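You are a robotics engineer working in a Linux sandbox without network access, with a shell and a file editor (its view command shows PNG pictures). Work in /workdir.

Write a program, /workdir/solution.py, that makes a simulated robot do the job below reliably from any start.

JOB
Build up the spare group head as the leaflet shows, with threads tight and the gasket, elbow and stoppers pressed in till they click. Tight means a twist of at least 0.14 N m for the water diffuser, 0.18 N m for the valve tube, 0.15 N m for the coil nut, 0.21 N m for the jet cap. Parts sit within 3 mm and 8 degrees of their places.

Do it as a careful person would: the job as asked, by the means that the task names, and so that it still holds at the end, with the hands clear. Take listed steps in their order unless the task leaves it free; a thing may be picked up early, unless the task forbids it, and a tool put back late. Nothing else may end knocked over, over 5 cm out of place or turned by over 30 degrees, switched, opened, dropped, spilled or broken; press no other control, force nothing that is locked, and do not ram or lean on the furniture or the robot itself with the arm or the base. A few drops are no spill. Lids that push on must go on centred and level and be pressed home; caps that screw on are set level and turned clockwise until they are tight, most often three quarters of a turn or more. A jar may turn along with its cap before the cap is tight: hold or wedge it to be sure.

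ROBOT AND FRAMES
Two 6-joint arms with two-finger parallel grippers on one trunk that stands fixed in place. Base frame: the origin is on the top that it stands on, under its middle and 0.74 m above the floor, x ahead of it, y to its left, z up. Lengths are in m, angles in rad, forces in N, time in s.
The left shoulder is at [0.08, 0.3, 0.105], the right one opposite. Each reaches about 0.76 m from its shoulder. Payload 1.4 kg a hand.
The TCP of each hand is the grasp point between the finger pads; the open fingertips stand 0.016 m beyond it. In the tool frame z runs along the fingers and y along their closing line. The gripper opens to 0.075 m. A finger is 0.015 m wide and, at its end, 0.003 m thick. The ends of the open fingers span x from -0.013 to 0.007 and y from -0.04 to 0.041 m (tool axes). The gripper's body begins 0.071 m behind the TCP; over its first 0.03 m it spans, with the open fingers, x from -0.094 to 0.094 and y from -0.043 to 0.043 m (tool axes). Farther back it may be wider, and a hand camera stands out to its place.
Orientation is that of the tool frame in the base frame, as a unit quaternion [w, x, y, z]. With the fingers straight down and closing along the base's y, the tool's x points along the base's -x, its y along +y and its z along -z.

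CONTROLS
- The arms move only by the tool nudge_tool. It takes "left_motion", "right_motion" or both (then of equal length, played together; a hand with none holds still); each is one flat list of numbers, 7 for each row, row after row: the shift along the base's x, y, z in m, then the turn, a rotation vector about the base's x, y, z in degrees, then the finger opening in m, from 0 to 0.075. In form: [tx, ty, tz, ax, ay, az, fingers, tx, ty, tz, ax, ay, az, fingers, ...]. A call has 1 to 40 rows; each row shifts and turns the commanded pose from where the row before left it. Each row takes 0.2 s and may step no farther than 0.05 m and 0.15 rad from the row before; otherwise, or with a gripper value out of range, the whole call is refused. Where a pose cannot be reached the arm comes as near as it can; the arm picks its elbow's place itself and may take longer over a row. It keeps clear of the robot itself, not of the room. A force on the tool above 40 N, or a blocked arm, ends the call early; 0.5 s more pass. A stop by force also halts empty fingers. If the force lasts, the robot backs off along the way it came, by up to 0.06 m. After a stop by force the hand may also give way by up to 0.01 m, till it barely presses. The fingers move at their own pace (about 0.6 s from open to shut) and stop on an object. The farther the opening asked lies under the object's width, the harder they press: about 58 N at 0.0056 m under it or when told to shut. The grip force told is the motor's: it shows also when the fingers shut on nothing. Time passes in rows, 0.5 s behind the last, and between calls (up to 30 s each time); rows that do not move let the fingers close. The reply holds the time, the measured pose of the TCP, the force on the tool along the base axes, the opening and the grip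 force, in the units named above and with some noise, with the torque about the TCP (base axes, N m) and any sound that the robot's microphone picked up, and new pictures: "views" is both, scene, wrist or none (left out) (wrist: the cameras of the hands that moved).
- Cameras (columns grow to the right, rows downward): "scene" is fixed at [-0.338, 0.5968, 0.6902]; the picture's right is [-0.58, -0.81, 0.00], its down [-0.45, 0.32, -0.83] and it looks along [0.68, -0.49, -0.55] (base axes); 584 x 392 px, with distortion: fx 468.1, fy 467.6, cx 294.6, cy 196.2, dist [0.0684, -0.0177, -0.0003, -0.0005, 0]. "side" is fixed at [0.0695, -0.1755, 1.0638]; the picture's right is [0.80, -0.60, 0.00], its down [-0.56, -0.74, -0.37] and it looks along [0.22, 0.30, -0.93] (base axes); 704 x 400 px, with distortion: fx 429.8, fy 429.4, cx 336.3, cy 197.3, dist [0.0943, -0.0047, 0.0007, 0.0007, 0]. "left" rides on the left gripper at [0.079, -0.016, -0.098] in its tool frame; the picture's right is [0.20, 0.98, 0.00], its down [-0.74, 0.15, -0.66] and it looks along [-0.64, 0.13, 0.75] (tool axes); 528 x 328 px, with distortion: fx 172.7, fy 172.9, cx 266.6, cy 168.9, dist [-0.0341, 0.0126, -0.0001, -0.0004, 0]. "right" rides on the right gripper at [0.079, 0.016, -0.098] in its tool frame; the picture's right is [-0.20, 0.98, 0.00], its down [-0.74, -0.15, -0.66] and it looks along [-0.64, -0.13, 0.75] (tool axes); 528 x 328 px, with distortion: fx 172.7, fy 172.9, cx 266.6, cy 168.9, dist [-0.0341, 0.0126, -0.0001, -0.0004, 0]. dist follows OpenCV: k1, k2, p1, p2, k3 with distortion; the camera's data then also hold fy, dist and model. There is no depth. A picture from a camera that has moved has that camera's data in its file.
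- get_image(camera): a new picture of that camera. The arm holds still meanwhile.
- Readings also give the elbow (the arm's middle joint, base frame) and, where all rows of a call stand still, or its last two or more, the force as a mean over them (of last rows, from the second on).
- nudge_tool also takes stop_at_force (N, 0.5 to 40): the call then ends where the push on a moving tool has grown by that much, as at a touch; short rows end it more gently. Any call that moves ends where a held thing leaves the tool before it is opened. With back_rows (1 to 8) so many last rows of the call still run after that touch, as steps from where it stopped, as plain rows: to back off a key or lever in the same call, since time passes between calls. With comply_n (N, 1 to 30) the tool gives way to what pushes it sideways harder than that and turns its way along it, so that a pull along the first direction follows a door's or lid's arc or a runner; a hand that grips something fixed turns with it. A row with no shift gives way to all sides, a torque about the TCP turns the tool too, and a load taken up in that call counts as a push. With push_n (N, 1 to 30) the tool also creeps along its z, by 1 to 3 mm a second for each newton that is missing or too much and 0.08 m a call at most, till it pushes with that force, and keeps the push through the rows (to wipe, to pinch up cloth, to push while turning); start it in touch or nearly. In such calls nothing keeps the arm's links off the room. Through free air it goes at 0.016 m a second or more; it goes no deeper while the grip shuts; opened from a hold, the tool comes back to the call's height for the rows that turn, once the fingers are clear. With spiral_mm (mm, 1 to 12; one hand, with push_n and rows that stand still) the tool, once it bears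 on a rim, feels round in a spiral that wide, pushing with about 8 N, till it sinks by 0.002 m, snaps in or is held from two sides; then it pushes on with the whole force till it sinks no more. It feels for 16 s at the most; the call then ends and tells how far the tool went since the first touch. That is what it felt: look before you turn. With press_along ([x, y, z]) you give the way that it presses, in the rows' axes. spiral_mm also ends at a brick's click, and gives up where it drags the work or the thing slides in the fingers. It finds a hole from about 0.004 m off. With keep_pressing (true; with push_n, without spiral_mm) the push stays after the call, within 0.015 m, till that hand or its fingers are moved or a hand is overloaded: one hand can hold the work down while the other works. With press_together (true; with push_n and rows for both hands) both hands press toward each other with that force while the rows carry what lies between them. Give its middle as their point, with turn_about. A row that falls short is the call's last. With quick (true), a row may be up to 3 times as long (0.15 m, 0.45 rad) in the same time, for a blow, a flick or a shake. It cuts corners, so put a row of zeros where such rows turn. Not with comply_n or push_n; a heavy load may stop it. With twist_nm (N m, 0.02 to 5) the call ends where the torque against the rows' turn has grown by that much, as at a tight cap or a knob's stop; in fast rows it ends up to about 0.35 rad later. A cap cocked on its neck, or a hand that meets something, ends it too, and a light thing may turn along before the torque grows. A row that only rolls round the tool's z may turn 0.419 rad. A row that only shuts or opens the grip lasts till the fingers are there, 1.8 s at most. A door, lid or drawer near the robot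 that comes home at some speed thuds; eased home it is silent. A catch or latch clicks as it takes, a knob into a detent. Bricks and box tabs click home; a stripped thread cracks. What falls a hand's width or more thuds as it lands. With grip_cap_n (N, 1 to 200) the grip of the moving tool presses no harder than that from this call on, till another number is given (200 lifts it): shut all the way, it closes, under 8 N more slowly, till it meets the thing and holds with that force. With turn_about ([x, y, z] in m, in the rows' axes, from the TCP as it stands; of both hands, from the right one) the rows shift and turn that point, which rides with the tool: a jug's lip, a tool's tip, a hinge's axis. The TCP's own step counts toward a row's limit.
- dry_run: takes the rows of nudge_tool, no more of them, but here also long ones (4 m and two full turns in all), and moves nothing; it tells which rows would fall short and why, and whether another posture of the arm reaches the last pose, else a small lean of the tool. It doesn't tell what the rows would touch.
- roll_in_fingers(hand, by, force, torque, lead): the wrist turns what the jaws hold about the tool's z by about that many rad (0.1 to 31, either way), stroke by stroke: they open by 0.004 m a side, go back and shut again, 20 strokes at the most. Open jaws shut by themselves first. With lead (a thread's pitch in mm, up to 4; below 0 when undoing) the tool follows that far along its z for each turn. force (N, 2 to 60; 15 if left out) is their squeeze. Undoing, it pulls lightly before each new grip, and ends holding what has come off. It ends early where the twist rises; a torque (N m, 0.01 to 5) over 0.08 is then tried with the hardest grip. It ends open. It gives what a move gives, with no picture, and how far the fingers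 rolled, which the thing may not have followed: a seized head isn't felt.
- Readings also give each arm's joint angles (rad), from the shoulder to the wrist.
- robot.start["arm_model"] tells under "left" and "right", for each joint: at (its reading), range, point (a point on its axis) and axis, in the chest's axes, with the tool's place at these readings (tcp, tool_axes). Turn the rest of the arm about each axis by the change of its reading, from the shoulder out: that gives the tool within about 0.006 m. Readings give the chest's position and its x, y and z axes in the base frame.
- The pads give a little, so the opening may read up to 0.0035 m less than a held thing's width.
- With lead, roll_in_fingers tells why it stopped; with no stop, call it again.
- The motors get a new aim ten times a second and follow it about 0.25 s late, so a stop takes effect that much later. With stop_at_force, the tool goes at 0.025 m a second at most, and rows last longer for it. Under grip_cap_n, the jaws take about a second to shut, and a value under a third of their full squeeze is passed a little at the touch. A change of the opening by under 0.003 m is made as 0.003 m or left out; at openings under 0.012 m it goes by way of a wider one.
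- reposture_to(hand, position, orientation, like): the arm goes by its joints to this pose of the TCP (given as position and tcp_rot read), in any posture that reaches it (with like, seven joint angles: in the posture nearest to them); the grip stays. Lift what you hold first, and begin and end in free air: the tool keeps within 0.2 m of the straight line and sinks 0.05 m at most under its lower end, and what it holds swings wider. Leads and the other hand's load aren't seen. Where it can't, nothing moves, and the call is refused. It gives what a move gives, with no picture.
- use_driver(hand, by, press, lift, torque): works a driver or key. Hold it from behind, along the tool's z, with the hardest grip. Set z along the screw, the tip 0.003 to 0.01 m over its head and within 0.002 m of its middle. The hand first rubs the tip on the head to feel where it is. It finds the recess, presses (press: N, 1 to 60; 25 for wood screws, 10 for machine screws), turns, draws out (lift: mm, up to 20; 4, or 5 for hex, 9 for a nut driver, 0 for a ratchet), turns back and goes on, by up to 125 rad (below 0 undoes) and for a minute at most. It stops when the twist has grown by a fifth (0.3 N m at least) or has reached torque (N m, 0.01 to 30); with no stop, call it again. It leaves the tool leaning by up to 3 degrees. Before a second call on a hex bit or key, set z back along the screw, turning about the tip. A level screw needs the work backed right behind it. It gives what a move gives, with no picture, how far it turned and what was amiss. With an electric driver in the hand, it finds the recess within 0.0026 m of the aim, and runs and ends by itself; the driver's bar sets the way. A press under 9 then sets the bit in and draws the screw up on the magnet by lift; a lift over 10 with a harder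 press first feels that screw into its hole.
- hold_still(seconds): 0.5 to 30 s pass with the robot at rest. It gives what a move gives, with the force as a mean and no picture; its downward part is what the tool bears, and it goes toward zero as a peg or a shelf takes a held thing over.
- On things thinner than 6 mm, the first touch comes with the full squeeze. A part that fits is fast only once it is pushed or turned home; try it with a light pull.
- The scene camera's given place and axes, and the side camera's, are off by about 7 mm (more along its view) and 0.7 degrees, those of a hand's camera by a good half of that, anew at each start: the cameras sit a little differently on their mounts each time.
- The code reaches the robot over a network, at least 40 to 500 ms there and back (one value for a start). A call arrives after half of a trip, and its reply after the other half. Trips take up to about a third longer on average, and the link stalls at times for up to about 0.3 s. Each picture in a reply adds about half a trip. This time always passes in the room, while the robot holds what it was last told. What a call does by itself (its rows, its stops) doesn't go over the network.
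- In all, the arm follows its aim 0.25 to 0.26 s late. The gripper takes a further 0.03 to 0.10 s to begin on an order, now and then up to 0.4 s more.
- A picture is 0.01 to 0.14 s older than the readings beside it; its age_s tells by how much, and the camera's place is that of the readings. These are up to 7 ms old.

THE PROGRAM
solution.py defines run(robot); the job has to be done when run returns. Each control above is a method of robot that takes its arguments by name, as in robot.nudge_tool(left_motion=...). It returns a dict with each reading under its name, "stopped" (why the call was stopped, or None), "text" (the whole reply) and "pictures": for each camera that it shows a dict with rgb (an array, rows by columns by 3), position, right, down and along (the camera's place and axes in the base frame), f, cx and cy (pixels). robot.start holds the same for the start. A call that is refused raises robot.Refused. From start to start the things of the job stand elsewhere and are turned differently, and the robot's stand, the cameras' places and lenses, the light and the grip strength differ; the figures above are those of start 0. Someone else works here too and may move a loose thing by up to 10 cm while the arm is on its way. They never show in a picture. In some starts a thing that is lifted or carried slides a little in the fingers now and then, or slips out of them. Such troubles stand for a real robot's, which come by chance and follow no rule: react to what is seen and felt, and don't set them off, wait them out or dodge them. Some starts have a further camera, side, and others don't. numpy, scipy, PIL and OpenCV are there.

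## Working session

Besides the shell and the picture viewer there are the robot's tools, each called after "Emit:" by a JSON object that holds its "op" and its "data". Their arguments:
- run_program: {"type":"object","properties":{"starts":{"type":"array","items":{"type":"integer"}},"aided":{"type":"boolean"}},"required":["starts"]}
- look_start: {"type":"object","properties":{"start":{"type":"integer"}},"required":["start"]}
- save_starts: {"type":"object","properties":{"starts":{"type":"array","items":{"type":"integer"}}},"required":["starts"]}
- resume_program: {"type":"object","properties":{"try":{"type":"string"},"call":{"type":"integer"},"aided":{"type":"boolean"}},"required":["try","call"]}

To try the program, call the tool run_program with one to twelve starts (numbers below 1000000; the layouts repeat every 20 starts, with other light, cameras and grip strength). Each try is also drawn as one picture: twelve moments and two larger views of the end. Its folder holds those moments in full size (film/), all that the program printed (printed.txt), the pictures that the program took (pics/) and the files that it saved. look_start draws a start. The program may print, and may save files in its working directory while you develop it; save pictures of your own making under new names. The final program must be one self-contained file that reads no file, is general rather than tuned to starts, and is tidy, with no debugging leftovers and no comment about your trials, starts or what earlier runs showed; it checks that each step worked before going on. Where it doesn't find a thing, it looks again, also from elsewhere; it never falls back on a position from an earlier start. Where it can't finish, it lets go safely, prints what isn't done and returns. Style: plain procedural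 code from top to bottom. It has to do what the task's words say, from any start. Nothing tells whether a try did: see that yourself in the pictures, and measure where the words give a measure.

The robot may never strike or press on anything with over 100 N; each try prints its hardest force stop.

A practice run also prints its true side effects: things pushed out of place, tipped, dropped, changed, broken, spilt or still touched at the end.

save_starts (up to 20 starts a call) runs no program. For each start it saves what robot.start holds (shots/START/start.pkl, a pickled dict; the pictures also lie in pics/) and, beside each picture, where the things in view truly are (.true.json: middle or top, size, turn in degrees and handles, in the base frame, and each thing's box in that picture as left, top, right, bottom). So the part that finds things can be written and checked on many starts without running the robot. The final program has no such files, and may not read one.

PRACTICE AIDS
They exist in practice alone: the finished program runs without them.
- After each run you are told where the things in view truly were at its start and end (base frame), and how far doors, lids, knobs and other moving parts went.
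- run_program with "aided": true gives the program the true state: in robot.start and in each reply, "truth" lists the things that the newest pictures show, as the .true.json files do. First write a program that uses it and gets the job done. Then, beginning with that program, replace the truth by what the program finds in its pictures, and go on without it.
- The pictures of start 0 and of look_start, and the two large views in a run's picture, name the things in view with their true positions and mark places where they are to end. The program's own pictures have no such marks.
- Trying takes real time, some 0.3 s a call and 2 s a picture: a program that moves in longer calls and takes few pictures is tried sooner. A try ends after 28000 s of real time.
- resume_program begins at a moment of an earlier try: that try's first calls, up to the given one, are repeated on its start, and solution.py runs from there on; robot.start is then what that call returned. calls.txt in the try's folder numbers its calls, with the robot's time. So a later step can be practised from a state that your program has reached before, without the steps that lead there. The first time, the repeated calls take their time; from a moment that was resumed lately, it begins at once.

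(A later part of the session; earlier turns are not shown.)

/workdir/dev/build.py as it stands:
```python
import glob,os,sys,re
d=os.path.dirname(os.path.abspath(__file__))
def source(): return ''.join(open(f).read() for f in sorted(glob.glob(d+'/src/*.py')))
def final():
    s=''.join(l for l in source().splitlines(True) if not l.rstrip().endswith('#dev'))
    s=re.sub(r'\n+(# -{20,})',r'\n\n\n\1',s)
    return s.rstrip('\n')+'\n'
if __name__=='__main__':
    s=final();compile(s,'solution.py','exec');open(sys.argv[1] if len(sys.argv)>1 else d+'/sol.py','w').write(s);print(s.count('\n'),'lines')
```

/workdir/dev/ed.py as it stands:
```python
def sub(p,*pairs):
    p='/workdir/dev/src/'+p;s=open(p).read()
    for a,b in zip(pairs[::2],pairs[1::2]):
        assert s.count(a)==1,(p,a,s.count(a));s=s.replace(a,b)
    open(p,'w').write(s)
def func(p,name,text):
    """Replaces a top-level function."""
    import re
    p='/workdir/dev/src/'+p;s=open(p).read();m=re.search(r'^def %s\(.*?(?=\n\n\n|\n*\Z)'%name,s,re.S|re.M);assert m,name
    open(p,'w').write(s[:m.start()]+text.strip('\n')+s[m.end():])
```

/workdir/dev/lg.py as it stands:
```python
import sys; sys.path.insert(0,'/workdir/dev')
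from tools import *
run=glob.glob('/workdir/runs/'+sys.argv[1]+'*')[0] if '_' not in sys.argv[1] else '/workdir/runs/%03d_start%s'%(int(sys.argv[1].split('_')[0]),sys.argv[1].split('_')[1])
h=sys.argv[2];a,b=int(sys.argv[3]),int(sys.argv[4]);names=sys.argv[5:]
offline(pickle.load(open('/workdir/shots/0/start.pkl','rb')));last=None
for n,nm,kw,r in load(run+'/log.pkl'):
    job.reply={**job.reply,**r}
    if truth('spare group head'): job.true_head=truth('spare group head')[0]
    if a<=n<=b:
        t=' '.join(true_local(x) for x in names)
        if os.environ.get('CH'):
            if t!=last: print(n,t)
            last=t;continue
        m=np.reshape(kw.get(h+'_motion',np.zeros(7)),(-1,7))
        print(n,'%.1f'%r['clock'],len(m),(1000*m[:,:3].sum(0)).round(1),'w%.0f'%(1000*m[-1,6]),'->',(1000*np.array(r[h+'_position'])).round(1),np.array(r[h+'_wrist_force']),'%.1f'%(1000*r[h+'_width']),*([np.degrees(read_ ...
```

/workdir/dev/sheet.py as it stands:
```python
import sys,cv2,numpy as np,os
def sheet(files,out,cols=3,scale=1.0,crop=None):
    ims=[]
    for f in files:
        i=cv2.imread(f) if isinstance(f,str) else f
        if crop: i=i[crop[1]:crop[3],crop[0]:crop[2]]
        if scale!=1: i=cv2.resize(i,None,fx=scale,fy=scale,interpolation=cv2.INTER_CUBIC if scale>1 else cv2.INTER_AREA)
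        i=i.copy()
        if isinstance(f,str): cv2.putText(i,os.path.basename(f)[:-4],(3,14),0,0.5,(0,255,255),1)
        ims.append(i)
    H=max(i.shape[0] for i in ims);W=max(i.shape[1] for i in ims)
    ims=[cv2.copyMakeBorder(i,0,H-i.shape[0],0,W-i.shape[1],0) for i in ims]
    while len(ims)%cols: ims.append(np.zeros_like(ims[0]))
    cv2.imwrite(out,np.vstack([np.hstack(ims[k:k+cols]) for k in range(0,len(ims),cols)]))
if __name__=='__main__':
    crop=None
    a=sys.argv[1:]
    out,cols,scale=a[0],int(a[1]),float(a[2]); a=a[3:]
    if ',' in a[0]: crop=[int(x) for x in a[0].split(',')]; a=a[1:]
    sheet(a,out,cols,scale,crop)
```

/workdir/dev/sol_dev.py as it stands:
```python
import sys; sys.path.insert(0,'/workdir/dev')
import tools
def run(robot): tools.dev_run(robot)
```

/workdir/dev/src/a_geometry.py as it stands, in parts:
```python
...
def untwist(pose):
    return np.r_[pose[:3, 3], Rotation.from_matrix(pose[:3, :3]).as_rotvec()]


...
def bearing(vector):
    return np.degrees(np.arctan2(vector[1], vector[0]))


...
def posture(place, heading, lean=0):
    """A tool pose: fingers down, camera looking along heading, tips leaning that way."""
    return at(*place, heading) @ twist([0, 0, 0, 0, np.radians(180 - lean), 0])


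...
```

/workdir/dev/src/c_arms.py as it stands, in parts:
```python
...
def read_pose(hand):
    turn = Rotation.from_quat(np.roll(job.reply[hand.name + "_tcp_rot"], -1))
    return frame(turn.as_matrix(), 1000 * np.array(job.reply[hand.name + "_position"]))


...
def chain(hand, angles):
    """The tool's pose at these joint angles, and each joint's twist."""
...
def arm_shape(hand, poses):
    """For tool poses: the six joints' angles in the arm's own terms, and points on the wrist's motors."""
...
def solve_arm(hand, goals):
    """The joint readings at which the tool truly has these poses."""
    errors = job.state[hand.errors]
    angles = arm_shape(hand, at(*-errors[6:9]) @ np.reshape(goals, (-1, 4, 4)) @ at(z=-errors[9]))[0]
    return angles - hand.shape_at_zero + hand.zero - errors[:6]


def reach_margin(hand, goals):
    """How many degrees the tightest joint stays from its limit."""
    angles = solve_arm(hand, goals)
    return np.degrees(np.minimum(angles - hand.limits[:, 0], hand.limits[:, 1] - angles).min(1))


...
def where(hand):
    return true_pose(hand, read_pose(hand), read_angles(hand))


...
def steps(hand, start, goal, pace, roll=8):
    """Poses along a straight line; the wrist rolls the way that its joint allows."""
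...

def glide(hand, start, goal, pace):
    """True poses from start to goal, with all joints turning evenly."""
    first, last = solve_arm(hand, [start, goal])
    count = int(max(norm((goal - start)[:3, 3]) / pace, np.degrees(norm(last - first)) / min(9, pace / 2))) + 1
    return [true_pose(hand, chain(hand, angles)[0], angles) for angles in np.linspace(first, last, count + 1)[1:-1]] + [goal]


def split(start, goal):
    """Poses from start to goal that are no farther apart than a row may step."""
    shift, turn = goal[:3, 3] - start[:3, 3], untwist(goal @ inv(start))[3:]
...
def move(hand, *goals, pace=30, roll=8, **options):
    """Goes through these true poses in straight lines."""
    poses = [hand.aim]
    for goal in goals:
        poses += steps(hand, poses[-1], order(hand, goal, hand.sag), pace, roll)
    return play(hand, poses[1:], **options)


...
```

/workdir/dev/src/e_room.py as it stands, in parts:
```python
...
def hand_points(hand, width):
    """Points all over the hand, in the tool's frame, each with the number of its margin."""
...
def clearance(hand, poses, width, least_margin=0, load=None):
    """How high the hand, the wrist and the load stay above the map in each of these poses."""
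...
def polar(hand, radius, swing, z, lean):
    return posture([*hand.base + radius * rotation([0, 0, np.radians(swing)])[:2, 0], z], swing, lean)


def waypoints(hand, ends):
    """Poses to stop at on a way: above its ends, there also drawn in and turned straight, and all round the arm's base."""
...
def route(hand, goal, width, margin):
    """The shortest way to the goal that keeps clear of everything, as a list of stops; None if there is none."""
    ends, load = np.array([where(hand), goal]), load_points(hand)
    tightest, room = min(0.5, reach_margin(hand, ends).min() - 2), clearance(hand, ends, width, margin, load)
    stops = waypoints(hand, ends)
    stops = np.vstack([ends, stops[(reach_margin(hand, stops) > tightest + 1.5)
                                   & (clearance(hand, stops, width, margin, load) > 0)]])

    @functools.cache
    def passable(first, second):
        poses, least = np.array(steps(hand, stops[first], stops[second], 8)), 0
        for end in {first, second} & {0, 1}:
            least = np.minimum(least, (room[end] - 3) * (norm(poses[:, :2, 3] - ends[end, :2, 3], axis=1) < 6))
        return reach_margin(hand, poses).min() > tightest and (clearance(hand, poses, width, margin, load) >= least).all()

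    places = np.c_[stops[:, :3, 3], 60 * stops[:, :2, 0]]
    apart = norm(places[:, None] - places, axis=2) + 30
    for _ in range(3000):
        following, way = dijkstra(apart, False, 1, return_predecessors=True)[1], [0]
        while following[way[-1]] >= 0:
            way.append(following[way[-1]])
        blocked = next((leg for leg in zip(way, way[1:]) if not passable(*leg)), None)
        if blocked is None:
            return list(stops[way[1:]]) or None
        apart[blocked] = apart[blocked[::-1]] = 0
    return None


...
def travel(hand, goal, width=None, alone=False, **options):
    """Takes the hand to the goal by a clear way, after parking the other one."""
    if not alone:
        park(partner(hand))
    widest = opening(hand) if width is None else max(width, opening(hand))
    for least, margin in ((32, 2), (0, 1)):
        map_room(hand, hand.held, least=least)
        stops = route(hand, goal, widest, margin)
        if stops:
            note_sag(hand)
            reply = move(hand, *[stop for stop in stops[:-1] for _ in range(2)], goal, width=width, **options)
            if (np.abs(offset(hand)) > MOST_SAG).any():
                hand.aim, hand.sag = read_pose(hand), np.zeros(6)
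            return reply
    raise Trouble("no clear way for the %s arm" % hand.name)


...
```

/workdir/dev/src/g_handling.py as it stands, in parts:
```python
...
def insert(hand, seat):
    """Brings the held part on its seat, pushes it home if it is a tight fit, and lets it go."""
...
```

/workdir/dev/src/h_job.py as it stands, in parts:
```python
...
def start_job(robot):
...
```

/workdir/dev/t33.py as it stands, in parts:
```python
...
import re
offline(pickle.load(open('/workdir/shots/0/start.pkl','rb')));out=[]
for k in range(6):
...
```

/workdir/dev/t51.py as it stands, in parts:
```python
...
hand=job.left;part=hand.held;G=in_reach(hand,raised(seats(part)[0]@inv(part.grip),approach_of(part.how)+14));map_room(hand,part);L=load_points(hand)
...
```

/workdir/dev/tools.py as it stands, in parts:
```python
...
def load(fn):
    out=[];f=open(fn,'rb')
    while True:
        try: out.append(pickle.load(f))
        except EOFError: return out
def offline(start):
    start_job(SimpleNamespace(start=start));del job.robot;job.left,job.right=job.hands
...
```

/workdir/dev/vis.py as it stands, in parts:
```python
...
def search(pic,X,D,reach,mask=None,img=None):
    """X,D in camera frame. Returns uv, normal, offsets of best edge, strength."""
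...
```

```bash
cd /workdir; cat > /tmp/e.py <<'E'
import sys; sys.path.insert(0,'/workdir/dev')
from ed import *
func('c_arms.py','glide','''
def glide(hand, start, goal, pace):
    """True poses from start to goal, with all joints turning evenly."""
    errors = job.state[hand.errors]
    first, last = solve_arm(hand, [start, goal]) + errors[:6]
    count = int(max(norm((goal - start)[:3, 3]) / pace, np.degrees(norm(last - first)) / (pace / 3.5))) + 1
    between = np.linspace(first, last, count + 1)[1:-1]
    return [at(*errors[6:9]) @ chain(hand, angles)[0] @ at(z=errors[9]) for angles in between] + [goal]
''')
sub('e_room.py',"""    tightest, room = min(0.5, reach_margin(hand, ends).min() - 2), clearance(hand, ends, width, margin, load)
    stops = waypoints(hand, ends)
    stops = np.vstack([ends, stops[(reach_margin(hand, stops) > tightest + 1.5)
                                   & (clearance(hand, stops, width, margin, load) > 0)]])
""","""    room, stops = clearance(hand, ends, width, margin, load), waypoints(hand, ends)
    stops = np.vstack([ends, stops[(reach_margin(hand, stops) > 2) & (clearance(hand, stops, width, margin, load) > 0)]])
""","np.array(steps(hand, stops[first], stops[second], 8))","np.array(glide(hand, stops[first], stops[second], 8))",
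"        return reach_margin(hand, poses).min() > tightest and (clearance(","        return (clearance(",
"""            reply = move(hand, *[stop for stop in stops[:-1] for _ in range(2)], goal, width=width, **options)
""","""            poses = [where(hand)]
            for stop in stops:
                poses += glide(hand, poses[-1], stop, 28) + [stop]
            reply = move(hand, *poses[1:-1], pace=48, roll=20, width=width, **options)
""")
E
python /tmp/e.py; sed -i '/^run,n=/,$d' dev/t51.py; python dev/t51.py
```

```text
046_start37 562 0.1s [(np.float64(370.0), np.float64(166.0), np.float64(91.0), 87), (np.float64(235.0), np.float64(-14.0), np.float64(184.0), -177), (np.float64(235.0), np.float64(-14.0), np.float64(172.0), -177)]
046_start37 562 0.0s [(np.float64(370.0), np.float64(166.0), np.float64(78.0), 87), (np.float64(235.0), np.float64(-14.0), np.float64(172.0), -177)]
046_start37 586 0.0s [(np.float64(174.0), np.float64(275.0), np.float64(86.0), 18), (np.float64(237.0), np.float64(-14.0), np.float64(171.0), -177)]
046_start37 586 0.0s [(np.float64(237.0), np.float64(-14.0), np.float64(171.0), -177)]
not held
not held
```

```bash
cd /workdir; awk '/STEP jet cap/,0' runs/046_start39/notes.txt | cut -c1-180 | head -20; grep -n found runs/046_start39/notes.txt | head -20; awk '/STEP red stopper/{c++} c>=2' runs/046_start43/notes.txt | grep -v -E "^  low [0-9]|obs" | cut -c1-200 | head -70
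```

```text
STEP jet cap 257 clock 551.7 18:19:20
TROUBLE 257 neither arm can bring the jet cap to the head <-272.6 339.1 z0-26 y-137 t0>
TROUBLE 260 neither arm can bring the jet cap to the head <-272.6 339.1 z0-26 y-137 t0>
TROUBLE 263 neither arm can bring the jet cap to the head <-272.6 339.1 z0-26 y-137 t0>
TROUBLE 266 neither arm can bring the jet cap to the head <-272.6 339.1 z0-26 y-137 t0>
TROUBLE 269 neither arm can bring the jet cap to the head <-272.6 339.1 z0-26 y-137 t0>
TROUBLE 272 neither arm can bring the jet cap to the head <-272.6 339.1 z0-26 y-137 t0>
TROUBLE 275 neither arm can bring the jet cap to the head <-272.6 339.1 z0-26 y-137 t0>
TROUBLE 278 neither arm can bring the jet cap to the head <-272.6 339.1 z0-26 y-137 t0>
END 282 640.0 ['jet cap', 'valve seal', 'valve plunger', 'valve tube', 'solenoid coil', 'coil washer', 'coil nut', 'drain elbow', 'red stopper', 'red stopper']
1:  found blue gasket [336. 427.  10.] tilt 0 merit 0.97
2:  found shower cup [245. 427.  15.] tilt 0 merit 0.82
3:  found solenoid coil [356. 318.  24.] tilt 0 merit 0.74
4:  found coil washer [ 233. -120.   20.] tilt 0 merit 1.03
5:  found valve seal [238. 349.  20.] tilt 0 merit 1.02
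6:  found red stopper [ 251. -276.   17.] tilt 0 merit 0.96
7:  found red stopper [ 313. -298.   16.] tilt 0 merit 0.87
8:  found water diffuser [243. 292.  12.] tilt 0 merit 0.87
9:  found copper ring [ 343. -184.   19.] tilt 0 merit 0.83
10:  found coil nut [ 288. -121.   11.] tilt 0 merit 0.81
11:  found valve tube [298. 291.  41.] tilt 0 merit 0.60
12:  found jet strainer [ 273. -222.   17.] tilt 0 merit 0.80
13:  found drain elbow [ 338. -121.   17.] tilt 0 merit 0.60
14:  found jet cap [ 420. -586.   15.] tilt 90 merit 0.50
15:  found valve plunger [257. 503.  14.] tilt 0 merit 0.68
16:  found flow jet [ 218. -281.   11.] tilt 90 merit 0.58
STEP red stopper 723 clock 1393.9 18:42:30
 plan 723 right cost 54.5 lean 146 [ 154.64 -258.03   15.28]
  pick m0.40 n86 err [ 125.6 -438.   -36.6] yaw 89 tilt 179.9/0
  feel m0.31 n97 err [ 121.7 -435.2  -35.3] yaw 89 tilt 179.9/0
  feel m0.32 n95 err [ 121.3 -434.5  -36.7] yaw 89 tilt 179.9/0
  gripped 742 15.2 58.1 [ 3.5 -2.4 -0.1]
  low m0.03 n52 err [ 121.1 -435.6  -36.4] yaw 89 tilt 179.9/0
  shut [0. 0.]:0.06 m0.06 n52 err [ 117.3 -434.2   -8. ] yaw 89 tilt 179.5/0
  held [0. 0.]:0.06 m0.06 n52 err [ 117.3 -434.2   -8. ] yaw 89 tilt 179.5/0
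  held [3.5 0. ]:0.23 m-0.07 n52 err [  23.5 -270.4   -0.6] yaw 42 tilt 112.4/0
  open 750 <109.6 31.4 z37-57 y108 t0>
  candidate [ 150. -245.   20.] 1.07 <109.6 31.4 z37-57 y108 t0>
  found red stopper [ 150. -245.   10.] tilt 180 merit 1.07
 plan 754 left cost 53.7 lean 140 [154.64 258.03  15.28]
  pick m0.42 n79 err [  21.8 -265.8  -36. ] yaw 89 tilt 179.9/0
  feel m0.11 n86 err [  22.4 -266.1  -23.9] yaw 89 tilt 179.9/0
  gripped 765 15.3 57.9 [-0.   0.5 10.3]
  low m0.11 n32 err [  22.  -265.9  -23.7] yaw 89 tilt 179.9/0
  shut [1. 0.]:0.22 m0.21 n32 err [  21.6 -261.6   12.6] yaw 89 tilt 179.4/0
  held [  0.  -11.5]:0.32 m0.21 n32 err [  21.6 -261.6   12.6] yaw 89 tilt 179.4/0
  held [-0.5 -0. ]:0.43 m0.41 n58 err [ 22.8 230.3   1. ] yaw -164 tilt 112.6/0
  open 777 <109.6 31.4 z37-57 y108 t0>
  candidate [159. 260.   8.] 0.67 <109.6 31.4 z37-57 y108 t0>
  found red stopper [155. 252.   8.] tilt 90 merit 0.67
 plan 781 left cost 30.5 lean 60 direct
  #782 nudge_tool: left hand out of reach, approached as far as the arm can: row 24 (row 24: the arm would meet the robot's body; short by 0.003 m and 0.07 rad)
TROUBLE 782 the left arm fell short <109.6 31.4 z37-57 y108 t0>
 plan 785 left cost 30.5 lean 60 direct
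  pick m0.40 n69 err [ 27.9 230.6 -37.7] yaw -27 tilt 90.0/0
  gripped 795 15.2 58.0 [2.1 0.2 0.6]
  low m0.36 n63 err [ 30.5 230.9 -37. ] yaw -27 tilt 89.9/0
  held [ 0. -0.]:0.37 m0.37 n63 err [ 31.1 233.1  -7.2] yaw -27 tilt 89.9/0
  #797 nudge_tool: left hand out of reach, approached as far as the arm can: row 23 (row 23: the arm would meet the robot's body; short by 0.004 m and 0.035 rad)
TROUBLE 797 the left arm fell short <109.6 31.4 z37-57 y108 t0>
  #800 nudge_tool: left hand out of reach, approached as far as the arm can: row 1 (row 1: the arm would meet the robot's body; short by 0.004 m and 0.0 rad)
TROUBLE 800 the left arm fell short <109.6 31.4 z37-57 y108 t0>
  held [0. 0.]:0.33 m0.33 n63 err [ 48.8 154.   -4.3] yaw 49 tilt 89.6/0
  open 813 <109.6 31.4 z37-57 y108 t0>
  candidate [170. 181.   8.] 0.67 <109.6 31.4 z37-57 y108 t0>
  found red stopper [178. 174.   8.] tilt 90 merit 0.67
 plan 817 left cost 35.7 lean 60 direct
  pick m0.38 n68 err [ 48.7 154.7 -38.7] yaw 48 tilt 90.0/0
  gripped 825 15.2 58.3 [-0.4  0.3 -0.3]
  low m0.33 n61 err [ 48.6 154.7 -38.5] yaw 48 tilt 89.9/0
  held [0. 0.]:0.31 m0.31 n61 err [ 48.3 155.2  -9.2] yaw 48 tilt 90.0/0
  #827 nudge_tool: left hand out of reach, approached as far as the arm can: row 18 (row 18: the arm would meet the robot's body; short by 0.004 m and 0.017 rad)
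TROUBLE 827 the left arm fell short <109.6 31.4 z37-57 y108 t0>
  #830 nudge_tool: left hand out of reach, approached as far as the arm can: row 1 (row 1: the arm would meet the robot's body; short by 0.006 m and 0.0 rad)
TROUBLE 830 the left arm fell short <109.6 31.4 z37-57 y108 t0>
  held [0. 0.]:0.31 m0.31 n61 err [ 48.1 155.3  -4.7] yaw 49 tilt 89.6/0
  open 841 <109.6 31.4 z37-57 y108 t0>
  candidate [169. 182.   8.] 0.65 <109.6 31.4 z37-57 y108 t0>
  found red stopper [176. 175.   8.] tilt 90 merit 0.65
 plan 845 left cost 27.7 lean 90 [167.76 206.9    8.2 ]
  pick m0.43 n76 err [ 47.7 155.4 -38.9] yaw 47 tilt 90.0/0
  feel m0.38 n91 err [ 47.9 155.4 -39.3] yaw 48 tilt 90.0/0
  gripped 857 15.7 58.1 [ 0.6 -0.5 -3.8]
  low m0.32 n51 err [ 48.3 155.1 -39.3] yaw 48 tilt 89.8/0
  held [0.5 0. ]:0.29 m0.28 n51 err [ 47.3 156.3 -10.4] yaw 48 tilt 90.3/0
  held [0.5 0. ]:0.29 m0.28 n51 err [ 48.3 179.   -4.8] yaw 46 tilt 89.7/0
  open 867 <109.6 31.4 z37-57 y108 t0>
  candidate [117. 228.   8.] 0.45 <109.6 31.4 z37-57 y108 t0>
  candidate [115. 219.   8.] 0.44 <109.6 31.4 z37-57 y108 t0>
  candidate [118. 226.   8.] 0.43 <109.6 31.4 z37-57 y108 t0>
  candidate [117. 226.   8.] 0.44 <109.6 31.4 z37-57 y108 t0>
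  candidate [116. 229.   8.] 0.45 <109.6 31.4 z37-57 y108 t0>
  candidate [115. 219.   8.] 0.45 <109.6 31.4 z37-57 y108 t0>
  candidate [117. 230.   8.] 0.44 <109.6 31.4 z37-57 y108 t0>
  candidate [117. 228.   8.] 0.45 <109.6 31.4 z37-57 y108 t0>
  candidate [116. 219.   8.] 0.43 <109.6 31.4 z37-57 y108 t0>
```

```bash
cd /workdir; grep -c "meet the robot" runs/0[34]*/notes.txt | grep -v ":0"; for n in 782 797 800 827 830; do J=1 python dev/lg.py 046_43 left $n $n | cut -c1-130; done;  J=1 python dev/lg.py 046_43 right 595 596 | cut -c1-250; head -18 runs/046_start43/notes.txt | grep stopper; cat dev/t29.py
```

```text
runs/046_start43/notes.txt:5
782 1536.3 25 [-76.9 -28.6 -45.6] w29 -> [160.2 231.9  54.2] [-0.3  0.7 -0.5] 28.7 [ 72.  -6. 138.  70. 108. -33.]  left hand out 
797 1561.5 23 [ -18.8 -147.3   45. ] w0 -> [143.6  80.4  97.4] [ 0.6 -0.5  1.4] 15.2 [ 77. -58. 160.  18. 101.   3.]  left hand ou
800 1565.5 1 [ -2.7   1.3 -26. ] w0 -> [138.9  82.6  99.6] [-0.3 -0.8  0.6] 15.2 [ 76. -60. 160.  19. 100.   3.]  left hand out of
827 1627.7 18 [-51.2 -79.9  48. ] w0 -> [143.1  82.2  99.7] [-0.1 -0.3  0.5] 15.3 [ 74. -60. 160.  19.  97.   2.]  left hand out o
830 1631.8 1 [ -1.5   0.1 -28.1] w0 -> [141.4  82.  101.4] [ 0.2 -0.4  1.1] 15.3 [ 74. -61. 160.  19.  97.   2.]  left hand out of
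595 1124.0 2 [0. 0. 0.] w36 -> [231.5  29.9 131. ] [ 0.4  1.6 -0.1] 36.7 [ 56.  17.  84.  77.  91. 104.]  
596 1127.4 31 [-0.6 -0.7  2.5] w36 -> [229.7  30.3 132.4] [-0.7 -2.2 -0.8] 36.7 [61. 34. 59. 87. 89. 11.]  right hand out of reach, approached as far as the arm can: row 13 (row 13: joint 4 at its end (1 is at the shoulder); short by 0.002 m and 0.05
  found red stopper [ 241. -338.   17.] tilt 0 merit 0.97
  found red stopper [ 254. -417.   10.] tilt 180 merit 0.83
# offline: survey from logs, detection errors and plan feasibility
import sys; sys.path.insert(0,'/workdir/dev')
import tools
from tools import *
import time
for k in map(int,sys.argv[1:]):
    views,T=survey_log(k);t0=time.process_time()
    for h in job.hands:
        own=[v for v in views if v.hand is h];calibrate_mount(h,own[1:6])
        for v in own: aim_view(v)
        learn_tint(h,own[1:])
    for v in views: aim_view(v)
    find_bodies(views,BODIES,1000);map_ground(views);prepare(views)
    M={};tools.FOUND=lambda p,f:M.__setitem__(id(p),f.merit)
    for names in BY_SIZE: find_parts(views,[p for p in job.parts if p.name in names])
    t1=time.process_time();TP=local_truth(views,T);out=[]
    pickle.dump({k:v for k,v in vars(job).items() if k!='reply'},open(f'/tmp/cal/j{k}.pkl','wb'))
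    for p in job.parts:
        if p.pose is None: out.append(p.name+' NONE');continue
        tp=min([q for q in TP if q.name==p.name],key=lambda q:norm(q.pose[:2,3]-p.pose[:2,3]));d=norm(middle_of(p)[:2]-tp.pose[:2,3])
        y=abs(wrap(yaw_of(p.pose)-yaw_of(tp.pose),period_of(p.name) or 1))
        if (d>5 or y>8 or M[id(p)]<.5 or lies(p)) and p.name!='red stopper': out.append('%s m%.2f d%.0f y%.0f t%.0f'%(p.name,M[id(p)],d,y,tilt_of(p.pose)))
    print(k,'t%.0f'%(t1-t0),out,flush=True);out=[]
    for p in list(job.parts):
        s=p.name.split()[1][:4]+':'
        if p.pose is not None:
            pl=plan_carry(p,seats(p),approach_of(p.how)+8)
            if pl.cost<45: s+='%s%.0f/%.0f'%(pl.hand.name[0],pl.cost,180-tilt_of(pl.hold))
            else:
                try: pl=plan_relay(p);s+='RELAY%s%s'%(pl.hand.name[0],pl.target[:2,3].round())
                except Trouble: s+='NONE'
        if p.how.torque:
            p.pose=body_pose('head')@p.how.seat;s+='(%d)'%max(sweep(h,p,p.how.width+12).stroke for h in job.hands)
        out.append(s);add_to_head(p)
    print('   t%.0f'%(time.process_time()-t1),*out,flush=True)
```

```bash
cd /workdir; cat > solution.py <<'E'
import sys; sys.path.insert(0,'/workdir/dev')
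from tools import *
def run(robot):
    start_job(robot);hand=job.hands[0];rng=np.random.default_rng(0);out=[];W=read_pose(hand)
    while len(out)<420:
        z=rng.uniform(15,180);rel=rng.uniform(-115,115) if rng.random()<.6 else rng.uniform(-30,30);lean=rng.choice([0,0,10,20,30,45,60,-10,-20,-30,-55])
        if len(out)%3:
            sw=rng.uniform(-75,45);P=[posture(polar(hand,r,sw,z,0)[:3,3],sw+rel,lean) for r in np.arange(300,60,-8)]
        else:
            a=rng.uniform(-30,60);P=[]
            for r in np.arange(290,50,-8):
                p=np.array([r*np.cos(np.radians(a)),r*np.sin(np.radians(a)),z]);P.append(posture(p,bearing(p[:2]-hand.base)+rel,lean))
        ok=reach_margin(hand,P)>1
        if ok.sum()<10: continue
        i=ok.argmax();j=i+(ok[i:].argmin() or len(P)-i);P=P[i:j]
        if len(P)<10: continue
        pre=glide(hand,W,P[0],140)[:-1]
        if len(pre)+len(P)>40: continue
        rows=[]
        for s,g in zip([W,*pre,*P],[*pre,*P]): rows+=[*(g[:3,3]-s[:3,3])/1000,*np.degrees(untwist(g@inv(s))[3:]),0.03]
        try: r=robot.dry_run(left_motion=[float(x) for x in rows])
        except robot.Refused as e: print(e);continue
        out.append((len(pre),P,r['text']))
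    pickle.dump(out,open('dry.pkl','wb'))
    for o in out[:4]: print(o[0],len(o[1]),o[2][:500])
E
```

```text
(no output)
```

Emit:
{"op": "run_program", "data": {"starts": [0]}}

```text
start 0: the program ran to its end; ended at 37 s after 420 calls; force stops 0; side effects: none; picture: runs/047_start0/film.png
truly, at the start (base frame, m): spare group head middle [0.276, 0.053, 0.028], turned -164.0 degrees; shower cup middle [0.253, 0.437, 0.016], turned -90.0 degrees; valve seal middle [0.243, 0.36, 0.02], turned -90.0 degrees; valve plunger middle [0.298, 0.504, 0.014], turned 43.0 degrees; solenoid coil middle [0.354, 0.325, 0.024], turned -90.0 degrees; coil washer middle [0.246, -0.117, 0.019], turned -90.0 degrees; flow jet middle [0.286, -0.18, 0.017], turned 25.0 degrees; jet strainer middle [0.315, -0.344, 0.011], turned 28.0 degrees; copper ring middle [0.356, -0.18, 0.019], turned -90.0 degrees; water diffuser middle [0.246, 0.303, 0.012], turned -90.0 degrees; blue gasket middle [0.343, 0.433, 0.01], turned -90.0 degrees; valve tube middle [0.301, 0.3, 0.041], turned -90.0 degrees; coil nut middle [0.301, -0.117, 0.011], turned -90.0 degrees; drain elbow middle [0.358, -0.117, 0.017], turned -90.0 degrees; jet cap middle [0.365, -0.236, 0.019], turned 144.0 degrees; red stopper middle [0.272, -0.241, 0.016], turned -131.0 degrees
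truly, at the end (base frame, m): spare group head middle [0.276, 0.053, 0.028], turned -164.0 degrees; shower cup middle [0.253, 0.437, 0.016], turned -90.0 degrees; valve seal middle [0.243, 0.36, 0.02], turned -90.0 degrees; valve plunger middle [0.298, 0.504, 0.014], turned 43.0 degrees; solenoid coil middle [0.354, 0.325, 0.024], turned -90.0 degrees; coil washer middle [0.246, -0.117, 0.019], turned -90.0 degrees; flow jet middle [0.286, -0.18, 0.017], turned 25.0 degrees; jet strainer middle [0.315, -0.344, 0.011], turned 28.0 degrees; copper ring middle [0.356, -0.18, 0.019], turned -90.0 degrees; water diffuser middle [0.246, 0.303, 0.012], turned -90.0 degrees; blue gasket middle [0.343, 0.433, 0.01], turned -90.0 degrees; valve tube middle [0.301, 0.3, 0.041], turned -90.0 degrees; coil nut middle [0.301, -0.117, 0.011], turned -90.0 degrees; drain elbow middle [0.358, -0.117, 0.017], turned -90.0 degrees; jet cap middle [0.365, -0.236, 0.019], turned 144.0 degrees; red stopper middle [0.272, -0.241, 0.016], turned -131.0 degrees
3 30 left hand would fall short: row 30, 31, 32, 33 (row 30: the arm would meet the robot's body; short by 0.01 m and 0.035 rad; no clear posture reaches the last pose from here; it does with the tool turned by [-0.489, 0.175, 0.0] rad about the base axes)
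0 18 every row is in reach
2 26 every row is in reach
1 30 every row is in reach
```

```bash
cd /workdir; cp dev/sol_dev.py solution.py; cat > dev/t53.py <<'E'
from tools import *
import re,collections
offline(pickle.load(open('/workdir/shots/0/start.pkl','rb')));hand=job.left
D=pickle.load(open('/workdir/runs/047_start0/dry.pkl','rb'));good=[];bad=[];C=collections.Counter()
for k,(n,P,t) in enumerate(D):
    m=re.search(r'\(row (\d+): ([^;]*);',t)
    if not m: good+=P;C['ok']+=1;continue
    i=int(m.group(1))-1-n;C[m.group(2)[:30]]+=1
    if i<0: C['pre']+=1;continue
    good+=P[:i]
    if 'body' in m.group(2): bad.append((k%3==0,P[i]))
print(C);good=np.array(good);pickle.dump((good,bad),open('/tmp/dry.pkl','wb'))
pts=hand_points(hand,30)
def feats(P):
    A,Wr=arm_shape(hand,P);X=pts[:,:3]@np.swapaxes(P[:,:3,:3],1,2)+P[:,None,:3,3];out=[]
    for Y in(X,Wr):
        for c in(hand.base,[0,0]):
            d=norm(Y[...,:2]-c,axis=2);i=d.argmin(1);out+=[d.min(1),Y[np.arange(len(P)),i,2]]
    return np.c_[np.array(out).T,np.degrees(solve_arm(hand,P))]
for trunk in(0,1):
    F=feats(np.array([p for t,p in bad if t==trunk]));print(trunk,len(F));key=np.minimum(F[:,0],F[:,2]);print(F[np.argsort(-key)].round().astype(int)[np.r_[0:14,14:len(F):8]])
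G=feats(good);print(len(G),np.percentile(G[:,0],[0,1,5,10,25]),np.percentile(G[:,2],[0,1,5,10]))
E
python dev/t53.py
```

```text
Counter({"the arm would meet the robot's": 299, 'ok': 121})
0 202
[[ 110  110  177   68  153  227  131  212   68  -10  149   53  118  -65]
 [ 105   89  157   87  156  242  125  229   70  -11  146   56  107  -58]
 [ 102   17  158  147  215  224  227  224   42    6  137   63   75   28]
 [ 166  118  102   71  240  229   14  194   91   10  131   69  138  -52]
 [  96  125  384   97  116  259  406  259  -64  -26  149   58   80   81]
 [  95   44  166   58   81  213  158  227   63  -37  160   22  120   35]
 [  95  104  158  119  124  271  204  264   48  -24  146   64   71 -108]
 [  95   33  163   99   58  211  123  215   81  -50  163   26  139   42]
 [  88  113  124  173  108  286  233  286   38  -30  145   65   90   77]
 [  98  136   87  134  157  289   49  191   99  -16  138   70  106  -54]
 [  87  110  321  110  104  282  333  282  -18  -31  146   65   90  -94]
 [  86  113  207  133  103  285  279  285   12  -32  146   66   90   95]
 [  84  123  349  159   98  306  357  306  -37  -34  141   69   70  -80]
 [  84  136  181  199  191  276  296  276   20   -7  135   77   74   30]
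 [  84   27  187  183   58  178  201  251   52  -52  169    2   90    0]
 [  78   73  186  202  189  280  295  280   20   -8  135   79   75   27]
 [  75  145  164  153   99  287  257  287   24  -33  145   64   99   63]
 [  71  156  272  192   90  329  309  329  -10  -36  138   80  100   94]
 [  67  166  276  208   94  336  343  336  -30  -35  136   82   80   72]
 [  64  112  355   93   81  256  337  256  -36  -38  154   55   72  -60]
 [  59   94  249  160   45  244  252  305   30  -62  155   27   91    0]
 [  56  137  290  137  195  268  351  268    3   -5  134   61   91   -3]
 [  55  178  190   96  156  252  195  232   51  -13  145   64  101  -34]
 [  52  129  209   82   68  282  244  287   32  -44  150   70  135   84]
 [  50  146  262   96  209  251  275  251   29    0  134   65   92   -6]
 [  47   71  302  137   47  229  273  229   -4  -61  159   27   59  -20]
 [  45  112  237  112   52  272  262  272   19  -54  150   42  108   19]
 [  43  155  336   93  211  233  374  233   -1    4  137   67  101  -19]
 [  40  130  256  119  182  261  252  261   32   -7  138   59   93  -17]
 [  36  167  234  167  203  244  286  244   25    0  138   72   85    8]
 [  34   77  125  122   86  233  173  224   59  -36  156   34   76  -27]
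 [  33  229  209  236   60  367  189  313   56  -44  130   86   95   31]
 [  28  212  230  129  207  289  233  289   40   -4  131   83   97  -12]
 [  23  142  234  142  123  294  246  294   31  -26  141   65   90   11]
 [  20  152  226  132  131  304  233  304   37  -24  138   67   90    8]
 [  16  183  299  183  154  314  354  314   -9  -19  133   75   92  -10]
 [   9  188  264  212   61  340  260  340   21  -46  134   62   88   -4]
 [   7  210  275  210  102  362  367  362  -42  -33  128   84   90   -5]]
1 97
[[  82  138  196  197  129  312  260  312   25  -25  139   84   48 -116]
 [  81   60  153   11  128  219  248  219   31  -14  156   60   32 -114]
 [  71   65  148  160   88  224  192  239   54  -37  156   18   75  -15]
 [ 169  148   68   65  342  225   90  225   80   30  104   76   89    2]
 [ 303  140   68  103  386  244   82  244   92   37   85   69  107  -55]
 [ 162  159   67   86  338  236   76  236   82   28  104   77   98  -14]
 [  64   41  224   88   74  199  227  248   41  -41  163   13   98    8]
 [  63  197  162  114  241  275  164  275   59    5  125   80   96  -11]
 [ 189  104   61   84  306  256   53  256   83   19  108   53   90  -16]
 [ 181   16   60  118  155  169   99  237   76   -9  154  -23   70  -12]
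 [ 207  105   55   85  324  257   51  257   85   22  103   55   90  -14]
 [ 209  131   55   95  346  262   73  262   84   27   96   67   91   -4]
 [ 152   88   53  133  195  240   61  213   84   -6  135   20   93    4]
 [ 167  132   52   83  182  268   10  163  100   -9  136   54  110  -86]
 [ 166   40   52  101  165  200   45  231   87   -9  147    0  107   18]
 [ 229   53   43   69  218  251  124  278   69   -1  129   29   33  -63]
 [  38  133  231  103  106  276  241  276   34  -32  145   47   94   11]
 [ 202  195   30  145  354  300   75  300   85   27   89   84   86   11]
 [ 184   89   28  113  212  245   35  212   89   -2  131   24  105   27]
 [ 222  154   25  170  310  307   38  307   86   17   99   64   90   29]
 [ 165  169   22  183  210  321   38  294   88   -8  118   40   86   -7]
 [ 181  202   15  182  286  354   23  354   91   10   96   74   90  -32]
 [ 153  222    8  196  256  374   20  374   93    3   99   77   90   18]
 [ 273  203    5  168  292  327   29  327   88   12  100   71   70 -100]
 [ 265  130    3  162  312  294   87  294   77   18  101   67   82   57]]
9109 [ 1.33  7.4  36.   57.52 96.16] [ 0.51 10.36 39.27 64.7 ]
```

```bash
cd /workdir; cat > dev/t54.py <<'E'
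from tools import *
offline(pickle.load(open('/workdir/shots/0/start.pkl','rb')));hand=job.left
good,bad=pickle.load(open('/tmp/dry.pkl','rb'));bad=np.array([p for t,p in bad]);pts=hand_points(hand,30)[:,:3]
def seg(X,a,b):
    d=b-a;t=np.clip(((X-a[:,None])*d[:,None]).sum(2)/(d*d).sum(1)[:,None],0,1);return norm(X-a[:,None]-t[...,None]*d[:,None],axis=2).min(1)
def feats(P):
    A,Wr=arm_shape(hand,P);X=pts@np.swapaxes(P[:,:3,:3],1,2)+P[:,None,:3,3];sw=A[:,0]*hand.axes[0,2];lift=-A[:,1]
    out=np.c_[np.cos(sw),np.sin(sw),0*sw];B=np.tile([*hand.base,0],(len(P),1));S=B+20*out+[0,0,105];E=S+hand.links[0]*(out*np.cos(lift)[:,None]+np.outer(np.sin(lift),[0,0,1]))
    return np.c_[seg(X,S,E),seg(X,B,B+[0,0,105]),seg(Wr,S,E),seg(Wr,B,B+[0,0,105]),np.minimum(norm(X[...,:2]-[10,0],axis=2).min(1),norm(Wr[...,:2]-[10,0],axis=2).min(1)),np.degrees(solve_arm(hand,P))]
B,G=feats(bad),feats(good);B=B[B[:,4]>66];G=G[G[:,4]>66];print(len(B),len(G))
k=np.minimum(B[:,0],B[:,1]);print(B[np.argsort(-k)].round().astype(int)[np.r_[0:25,25:len(B):14]])
for r in(60,70,80,90,100): 
    for f in (140,145,150,155,180): print(r,f,'missed',((k>r)&(B[:,7]<f)).sum(),'lost %.2f'%((np.minimum(G[:,0],G[:,1])<=r)|(G[:,7]>=f)).mean(),end=' | ')
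    print()
E
python dev/t54.py
```

```text
207 7912
[[  93   95  113  135  150   63  -37  160   22  120   35]
 [  92  110  152  196  124   68  -10  149   53  118  -65]
 [  89  105  161  208  117   70  -11  146   56  107  -58]
 [  89  102  183  233  155   42    6  137   63   75   28]
 [  94   84   81   93  179   52  -52  169    2   90    0]
 [  83   95  103  121  118   81  -50  163   26  139   42]
 [  79   97  152  188  380  -64  -26  149   58   80   81]
 [  76   95  162  190  152   48  -24  146   64   71 -108]
 [  89   75  102  121  180   54  -35  163    7   96    6]
 [  74   93  189  206  351  -58  -38  133   85   90   91]
 [  72   88  182  199  270  -30  -35  136   82   80   72]
 [  70   89  165  192  118   38  -30  145   65   90   77]
 [  69   87  192  209  192   51  -38  132   86   90  -79]
 [  67   85  181  197  265  -10  -36  138   80  100   94]
 [  67   81  133  156  147   31  -14  156   60   32 -114]
 [  67   87  162  186  317  -18  -31  146   65   90  -94]
 [  67   83  187  204  226   30  -37  135   82   90  -74]
 [  67   86  175  200  344  -37  -34  141   69   70  -80]
 [  66   86  163  187  200   12  -32  146   66   90   95]
 [  66   84  190  215  177   20   -7  135   77   74   30]
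 [  66   85  166  184  189   25  -25  139   84   48 -116]
 [  66   83  173  191  360  -75  -28  140   77   72   61]
 [  65   83  188  204  176   49  -38  135   83   80  -85]
 [  65   71  125  148  139   54  -37  156   18   75  -15]
 [  65   83  188  212  259  -19   -7  136   76   73   31]
 [  65   83  176  198  206   33  -34  141   71   80  -76]
 [  61   81  198  216  143   68  -39  130   87   80  -77]
 [  57   76  154  188  206   30  -33  148   59   81  -60]
 [  47   60  171  209  301  -28  -49  141   44   83   -7]
 [  41   59  129  146  243   30  -62  155   27   91    0]
 [  38   58  174  224  141   63  -19  140   49   90    3]
 [  35   57  187  247  330  -42  -16  135   61   90   -9]
 [  33   53  175  225  308    2  -20  140   50   88  -14]
 [  31   48  156  168  198   46  -60  146   71  130   57]
 [  29   51  185  244  231   36  -16  136   60   90  -14]
 [  25   36  120  142  274   -9  -56  159   47   54  -46]
 [  23   56  194  214  213   43  -27  132   85   89    8]
 [  20   58  196  216  251   10  -27  131   86   89    5]]
60 140 missed 22 lost 0.23 | 60 145 missed 29 lost 0.19 | 60 150 missed 39 lost 0.17 | 60 155 missed 41 lost 0.15 | 60 180 missed 48 lost 0.13 | 
70 140 missed 3 lost 0.27 | 70 145 missed 3 lost 0.24 | 70 150 missed 7 lost 0.22 | 70 155 missed 7 lost 0.20 | 70 180 missed 11 lost 0.19 | 
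80 140 missed 1 lost 0.31 | 80 145 missed 1 lost 0.28 | 80 150 missed 3 lost 0.27 | 80 155 missed 3 lost 0.25 | 80 180 missed 6 lost 0.24 | 
90 140 missed 0 lost 0.36 | 90 145 missed 0 lost 0.34 | 90 150 missed 1 lost 0.32 | 90 155 missed 1 lost 0.32 | 90 180 missed 2 lost 0.31 | 
100 140 missed 0 lost 0.41 | 100 145 missed 0 lost 0.40 | 100 150 missed 0 lost 0.38 | 100 155 missed 0 lost 0.38 | 100 180 missed 0 lost 0.37 | 
```

```bash
cd /workdir; cat >> dev/t54.py <<'E'
print()
B0,G0=feats(bad),feats(good);bad=bad[B0[:,4]>66];good=good[G0[:,4]>66];res=[]
for x in range(-90,100,15):
  for z in range(-150,1,15):
    pts=np.array([[x,0,z]],float);B,G=feats(bad),feats(good)
    res.append((x,z,np.minimum(B[:,0],B[:,1]),np.minimum(G[:,0],G[:,1])))
left=np.ones(len(bad),bool);lost=np.zeros(len(good),bool)
for it in range(5):
    best=None
    for x,z,b,g in res:
        for r in range(50,150,4):
            s=(left&(b<r)).sum()-0.35*((g<r)&~lost).sum()
            if best is None or s>best[0]: best=(s,x,z,r,b<r,g<r)
    left&=~best[4];lost|=best[5];print(best[:4],'left',left.sum(),'lost',lost.sum())
pts=hand_points(hand,30)[:,:3];print(feats(bad[left]).round().astype(int))
E
python dev/t54.py | tail -n +46
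```

```text
(np.float64(51.5), -30, -60, 118) left 110 lost 130
(np.float64(18.200000000000003), 90, -120, 50) left 82 lost 158
(np.float64(1.6), -75, -90, 126) left 79 lost 162
(np.float64(1.65), -30, -90, 106) left 77 lost 163
(np.float64(0.9500000000000002), -45, 0, 98) left 75 lost 166
[[ 26  77 204 229 273 -42 -33 128  84  90  -5]
 [ 37  95 206 253 177  53   4 126  80  93  -5]
 [ 76  64 102 120 217  41 -41 163  13  98   8]
 [ 36  56 176 229 324 -37 -11 139  51  90   1]
 [ 24  47 181 239 245  32  -7 138  59  93 -17]
 [ 30  44 124 145 269 -13 -58 158  45  38 -48]
 [ 31  50 178 232 240  33 -12 139  54  90 -19]
 [ 38  61 187 249 228  38  -4 135  59  91  -5]
 [ 25  50 188 234 111  72 -39 135  66  82 -23]
 [ 43  60 182 233 281   4 -30 137  53  89  -4]
 [ 20  71 191 230 272  21 -16 134  72  92 -11]
 [ 39  65 189 252 287   3  -5 134  61  91  -3]
 [ 29  49 187 242 279   7 -36 135  62  84 -18]
 [ 33  53 175 225 308   2 -20 140  50  88 -14]
 [ 20  64 189 231 154  57 -15 135  69  93 -17]
 [ 31  34 127 154 118  59 -36 156  34  76 -27]
 [ 29  43 174 218 125  57 -42 141  57  72 -34]
 [ 29  36 131 159 239  29 -34 155  31  79 -19]
 [ 54  46 110 129 170  45 -45 161  22  74 -17]
 [ 65  71 125 148 139  54 -37 156  18  75 -15]
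 [ 31  68 191 243 309 -11  -1 133  67  93  -7]
 [ 29  52 184 237 213  40 -19 136  62  90 -22]
 [ 89 102 183 233 155  42   6 137  63  75  28]
 [ 29  66 189 241 184  51  10 134  66  93  -5]
 [ 94  84  81  93 179  52 -52 169   2  90   0]
 [ 31  70 190 242 316 -25   9 134  67  91  -2]
 [ 61  79 207 237 306 -37  -5 127  86  79  19]
 [ 27  66 183 225 332  -1   4 137  67 101 -19]
 [ 60  79 201 225 303  -4 -33 130  83  90 -42]
 [ 32  52 181 237 258  12 -15 138  57  90   4]
 [ 41  59 129 146 243  30 -62 155  27  91   0]
 [ 89 105 161 208 117  70 -11 146  56 107 -58]
 [ 33  50 169 217 169  49 -21 142  50  86 -26]
 [ 33  43 169 215 261  21 -26 142  55  85 -30]
 [ 47  60 171 209 301 -28 -49 141  44  83  -7]
 [ 33  92 205 250 170  55   4 127  79  95  -8]
 [ 18  29 174 212 239  16 -57 141  56  68 -23]
 [ 34  51 145 161 199   4 -46 149  71  30 -83]
 [ 31  67 193 242 292  -2 -21 133  68  90  -7]
 [ 43  58 124 141 203  37 -62 157  26  76  -8]
 [ 39  59 170 217  88  71 -16 142  45  88 -14]
 [ 64  77 141 172  96  75 -28 152  28 101  19]
 [ 29  53 185 238 262  24 -19 136  63  90 -21]
 [ 45  33  98 116 292 -23 -51 165  30  62 -33]
 [ 28  47 173 214 199  26 -50 140  53  61 -33]
 [ 14  58 184 221 207  42 -17 137  69  93 -17]
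 [ 39  55 189 243 257  21 -46 134  62  88  -4]
 [ 41  60 186 244 208  44 -23 135  58  89  -3]
 [ 56  80 175 207 126  66  -4 141  68 107 -31]
 [ 83  95 103 121 118  81 -50 163  26 139  42]
 [ 70  55 102 120 341 -50 -41 163  14  78 -13]
 [ 30  50 176 229 307   6 -11 139  52  90 -14]
 [ 41  47 117 133 270  -4 -61 159  27  59 -20]
 [ 35  98 207 256 153  59   5 125  80  96 -11]
 [ 50  79 205 232 162  57 -16 128  85  99 -27]
 [ 92 110 152 196 124  68 -10 149  53 118 -65]
 [ 31  56 184 243 324 -44  -7 136  60  90   3]
 [ 37  51 151 186 355 -46 -35 148  41  73 -32]
 [ 38  58 174 224 141  63 -19 140  49  90   3]
 [ 36  48 186 230 238  -5 -57 136  63  39 -45]
 [ 93  95 113 135 150  63 -37 160  22 120  35]
 [ 61  80 200 227 258 -26 -23 130  82  85  29]
 [ 31  47 181 234 312  -1 -25 138  58  86 -24]
 [ 38  33 113 133 264  12 -50 160  29  68 -23]
 [ 19  75 193 231 210  44   2 133  74  95 -10]
 [ 35  57 187 247 330 -42 -16 135  61  90  -9]
 [ 30  65 189 243 256  29   0 134  65  92  -6]
 [ 27  36 195 204 185 113 -64 133  83 145  57]
 [ 29  51 185 244 231  36 -16 136  60  90 -14]
 [ 20  79 193 227 297  -9 -19 133  75  92 -10]
 [ 44  51 124 148 320 -36 -45 157  33  60 -35]
 [ 33  86 202 244 333 -46   3 129  78  87   5]
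 [ 32  52 190 240 295 -48 -47 134  64  81 -16]
 [ 31  48 177 220 133  52 -50 139  54  63 -30]
 [ 89  75 102 121 180  54 -35 163   7  96   6]]
```

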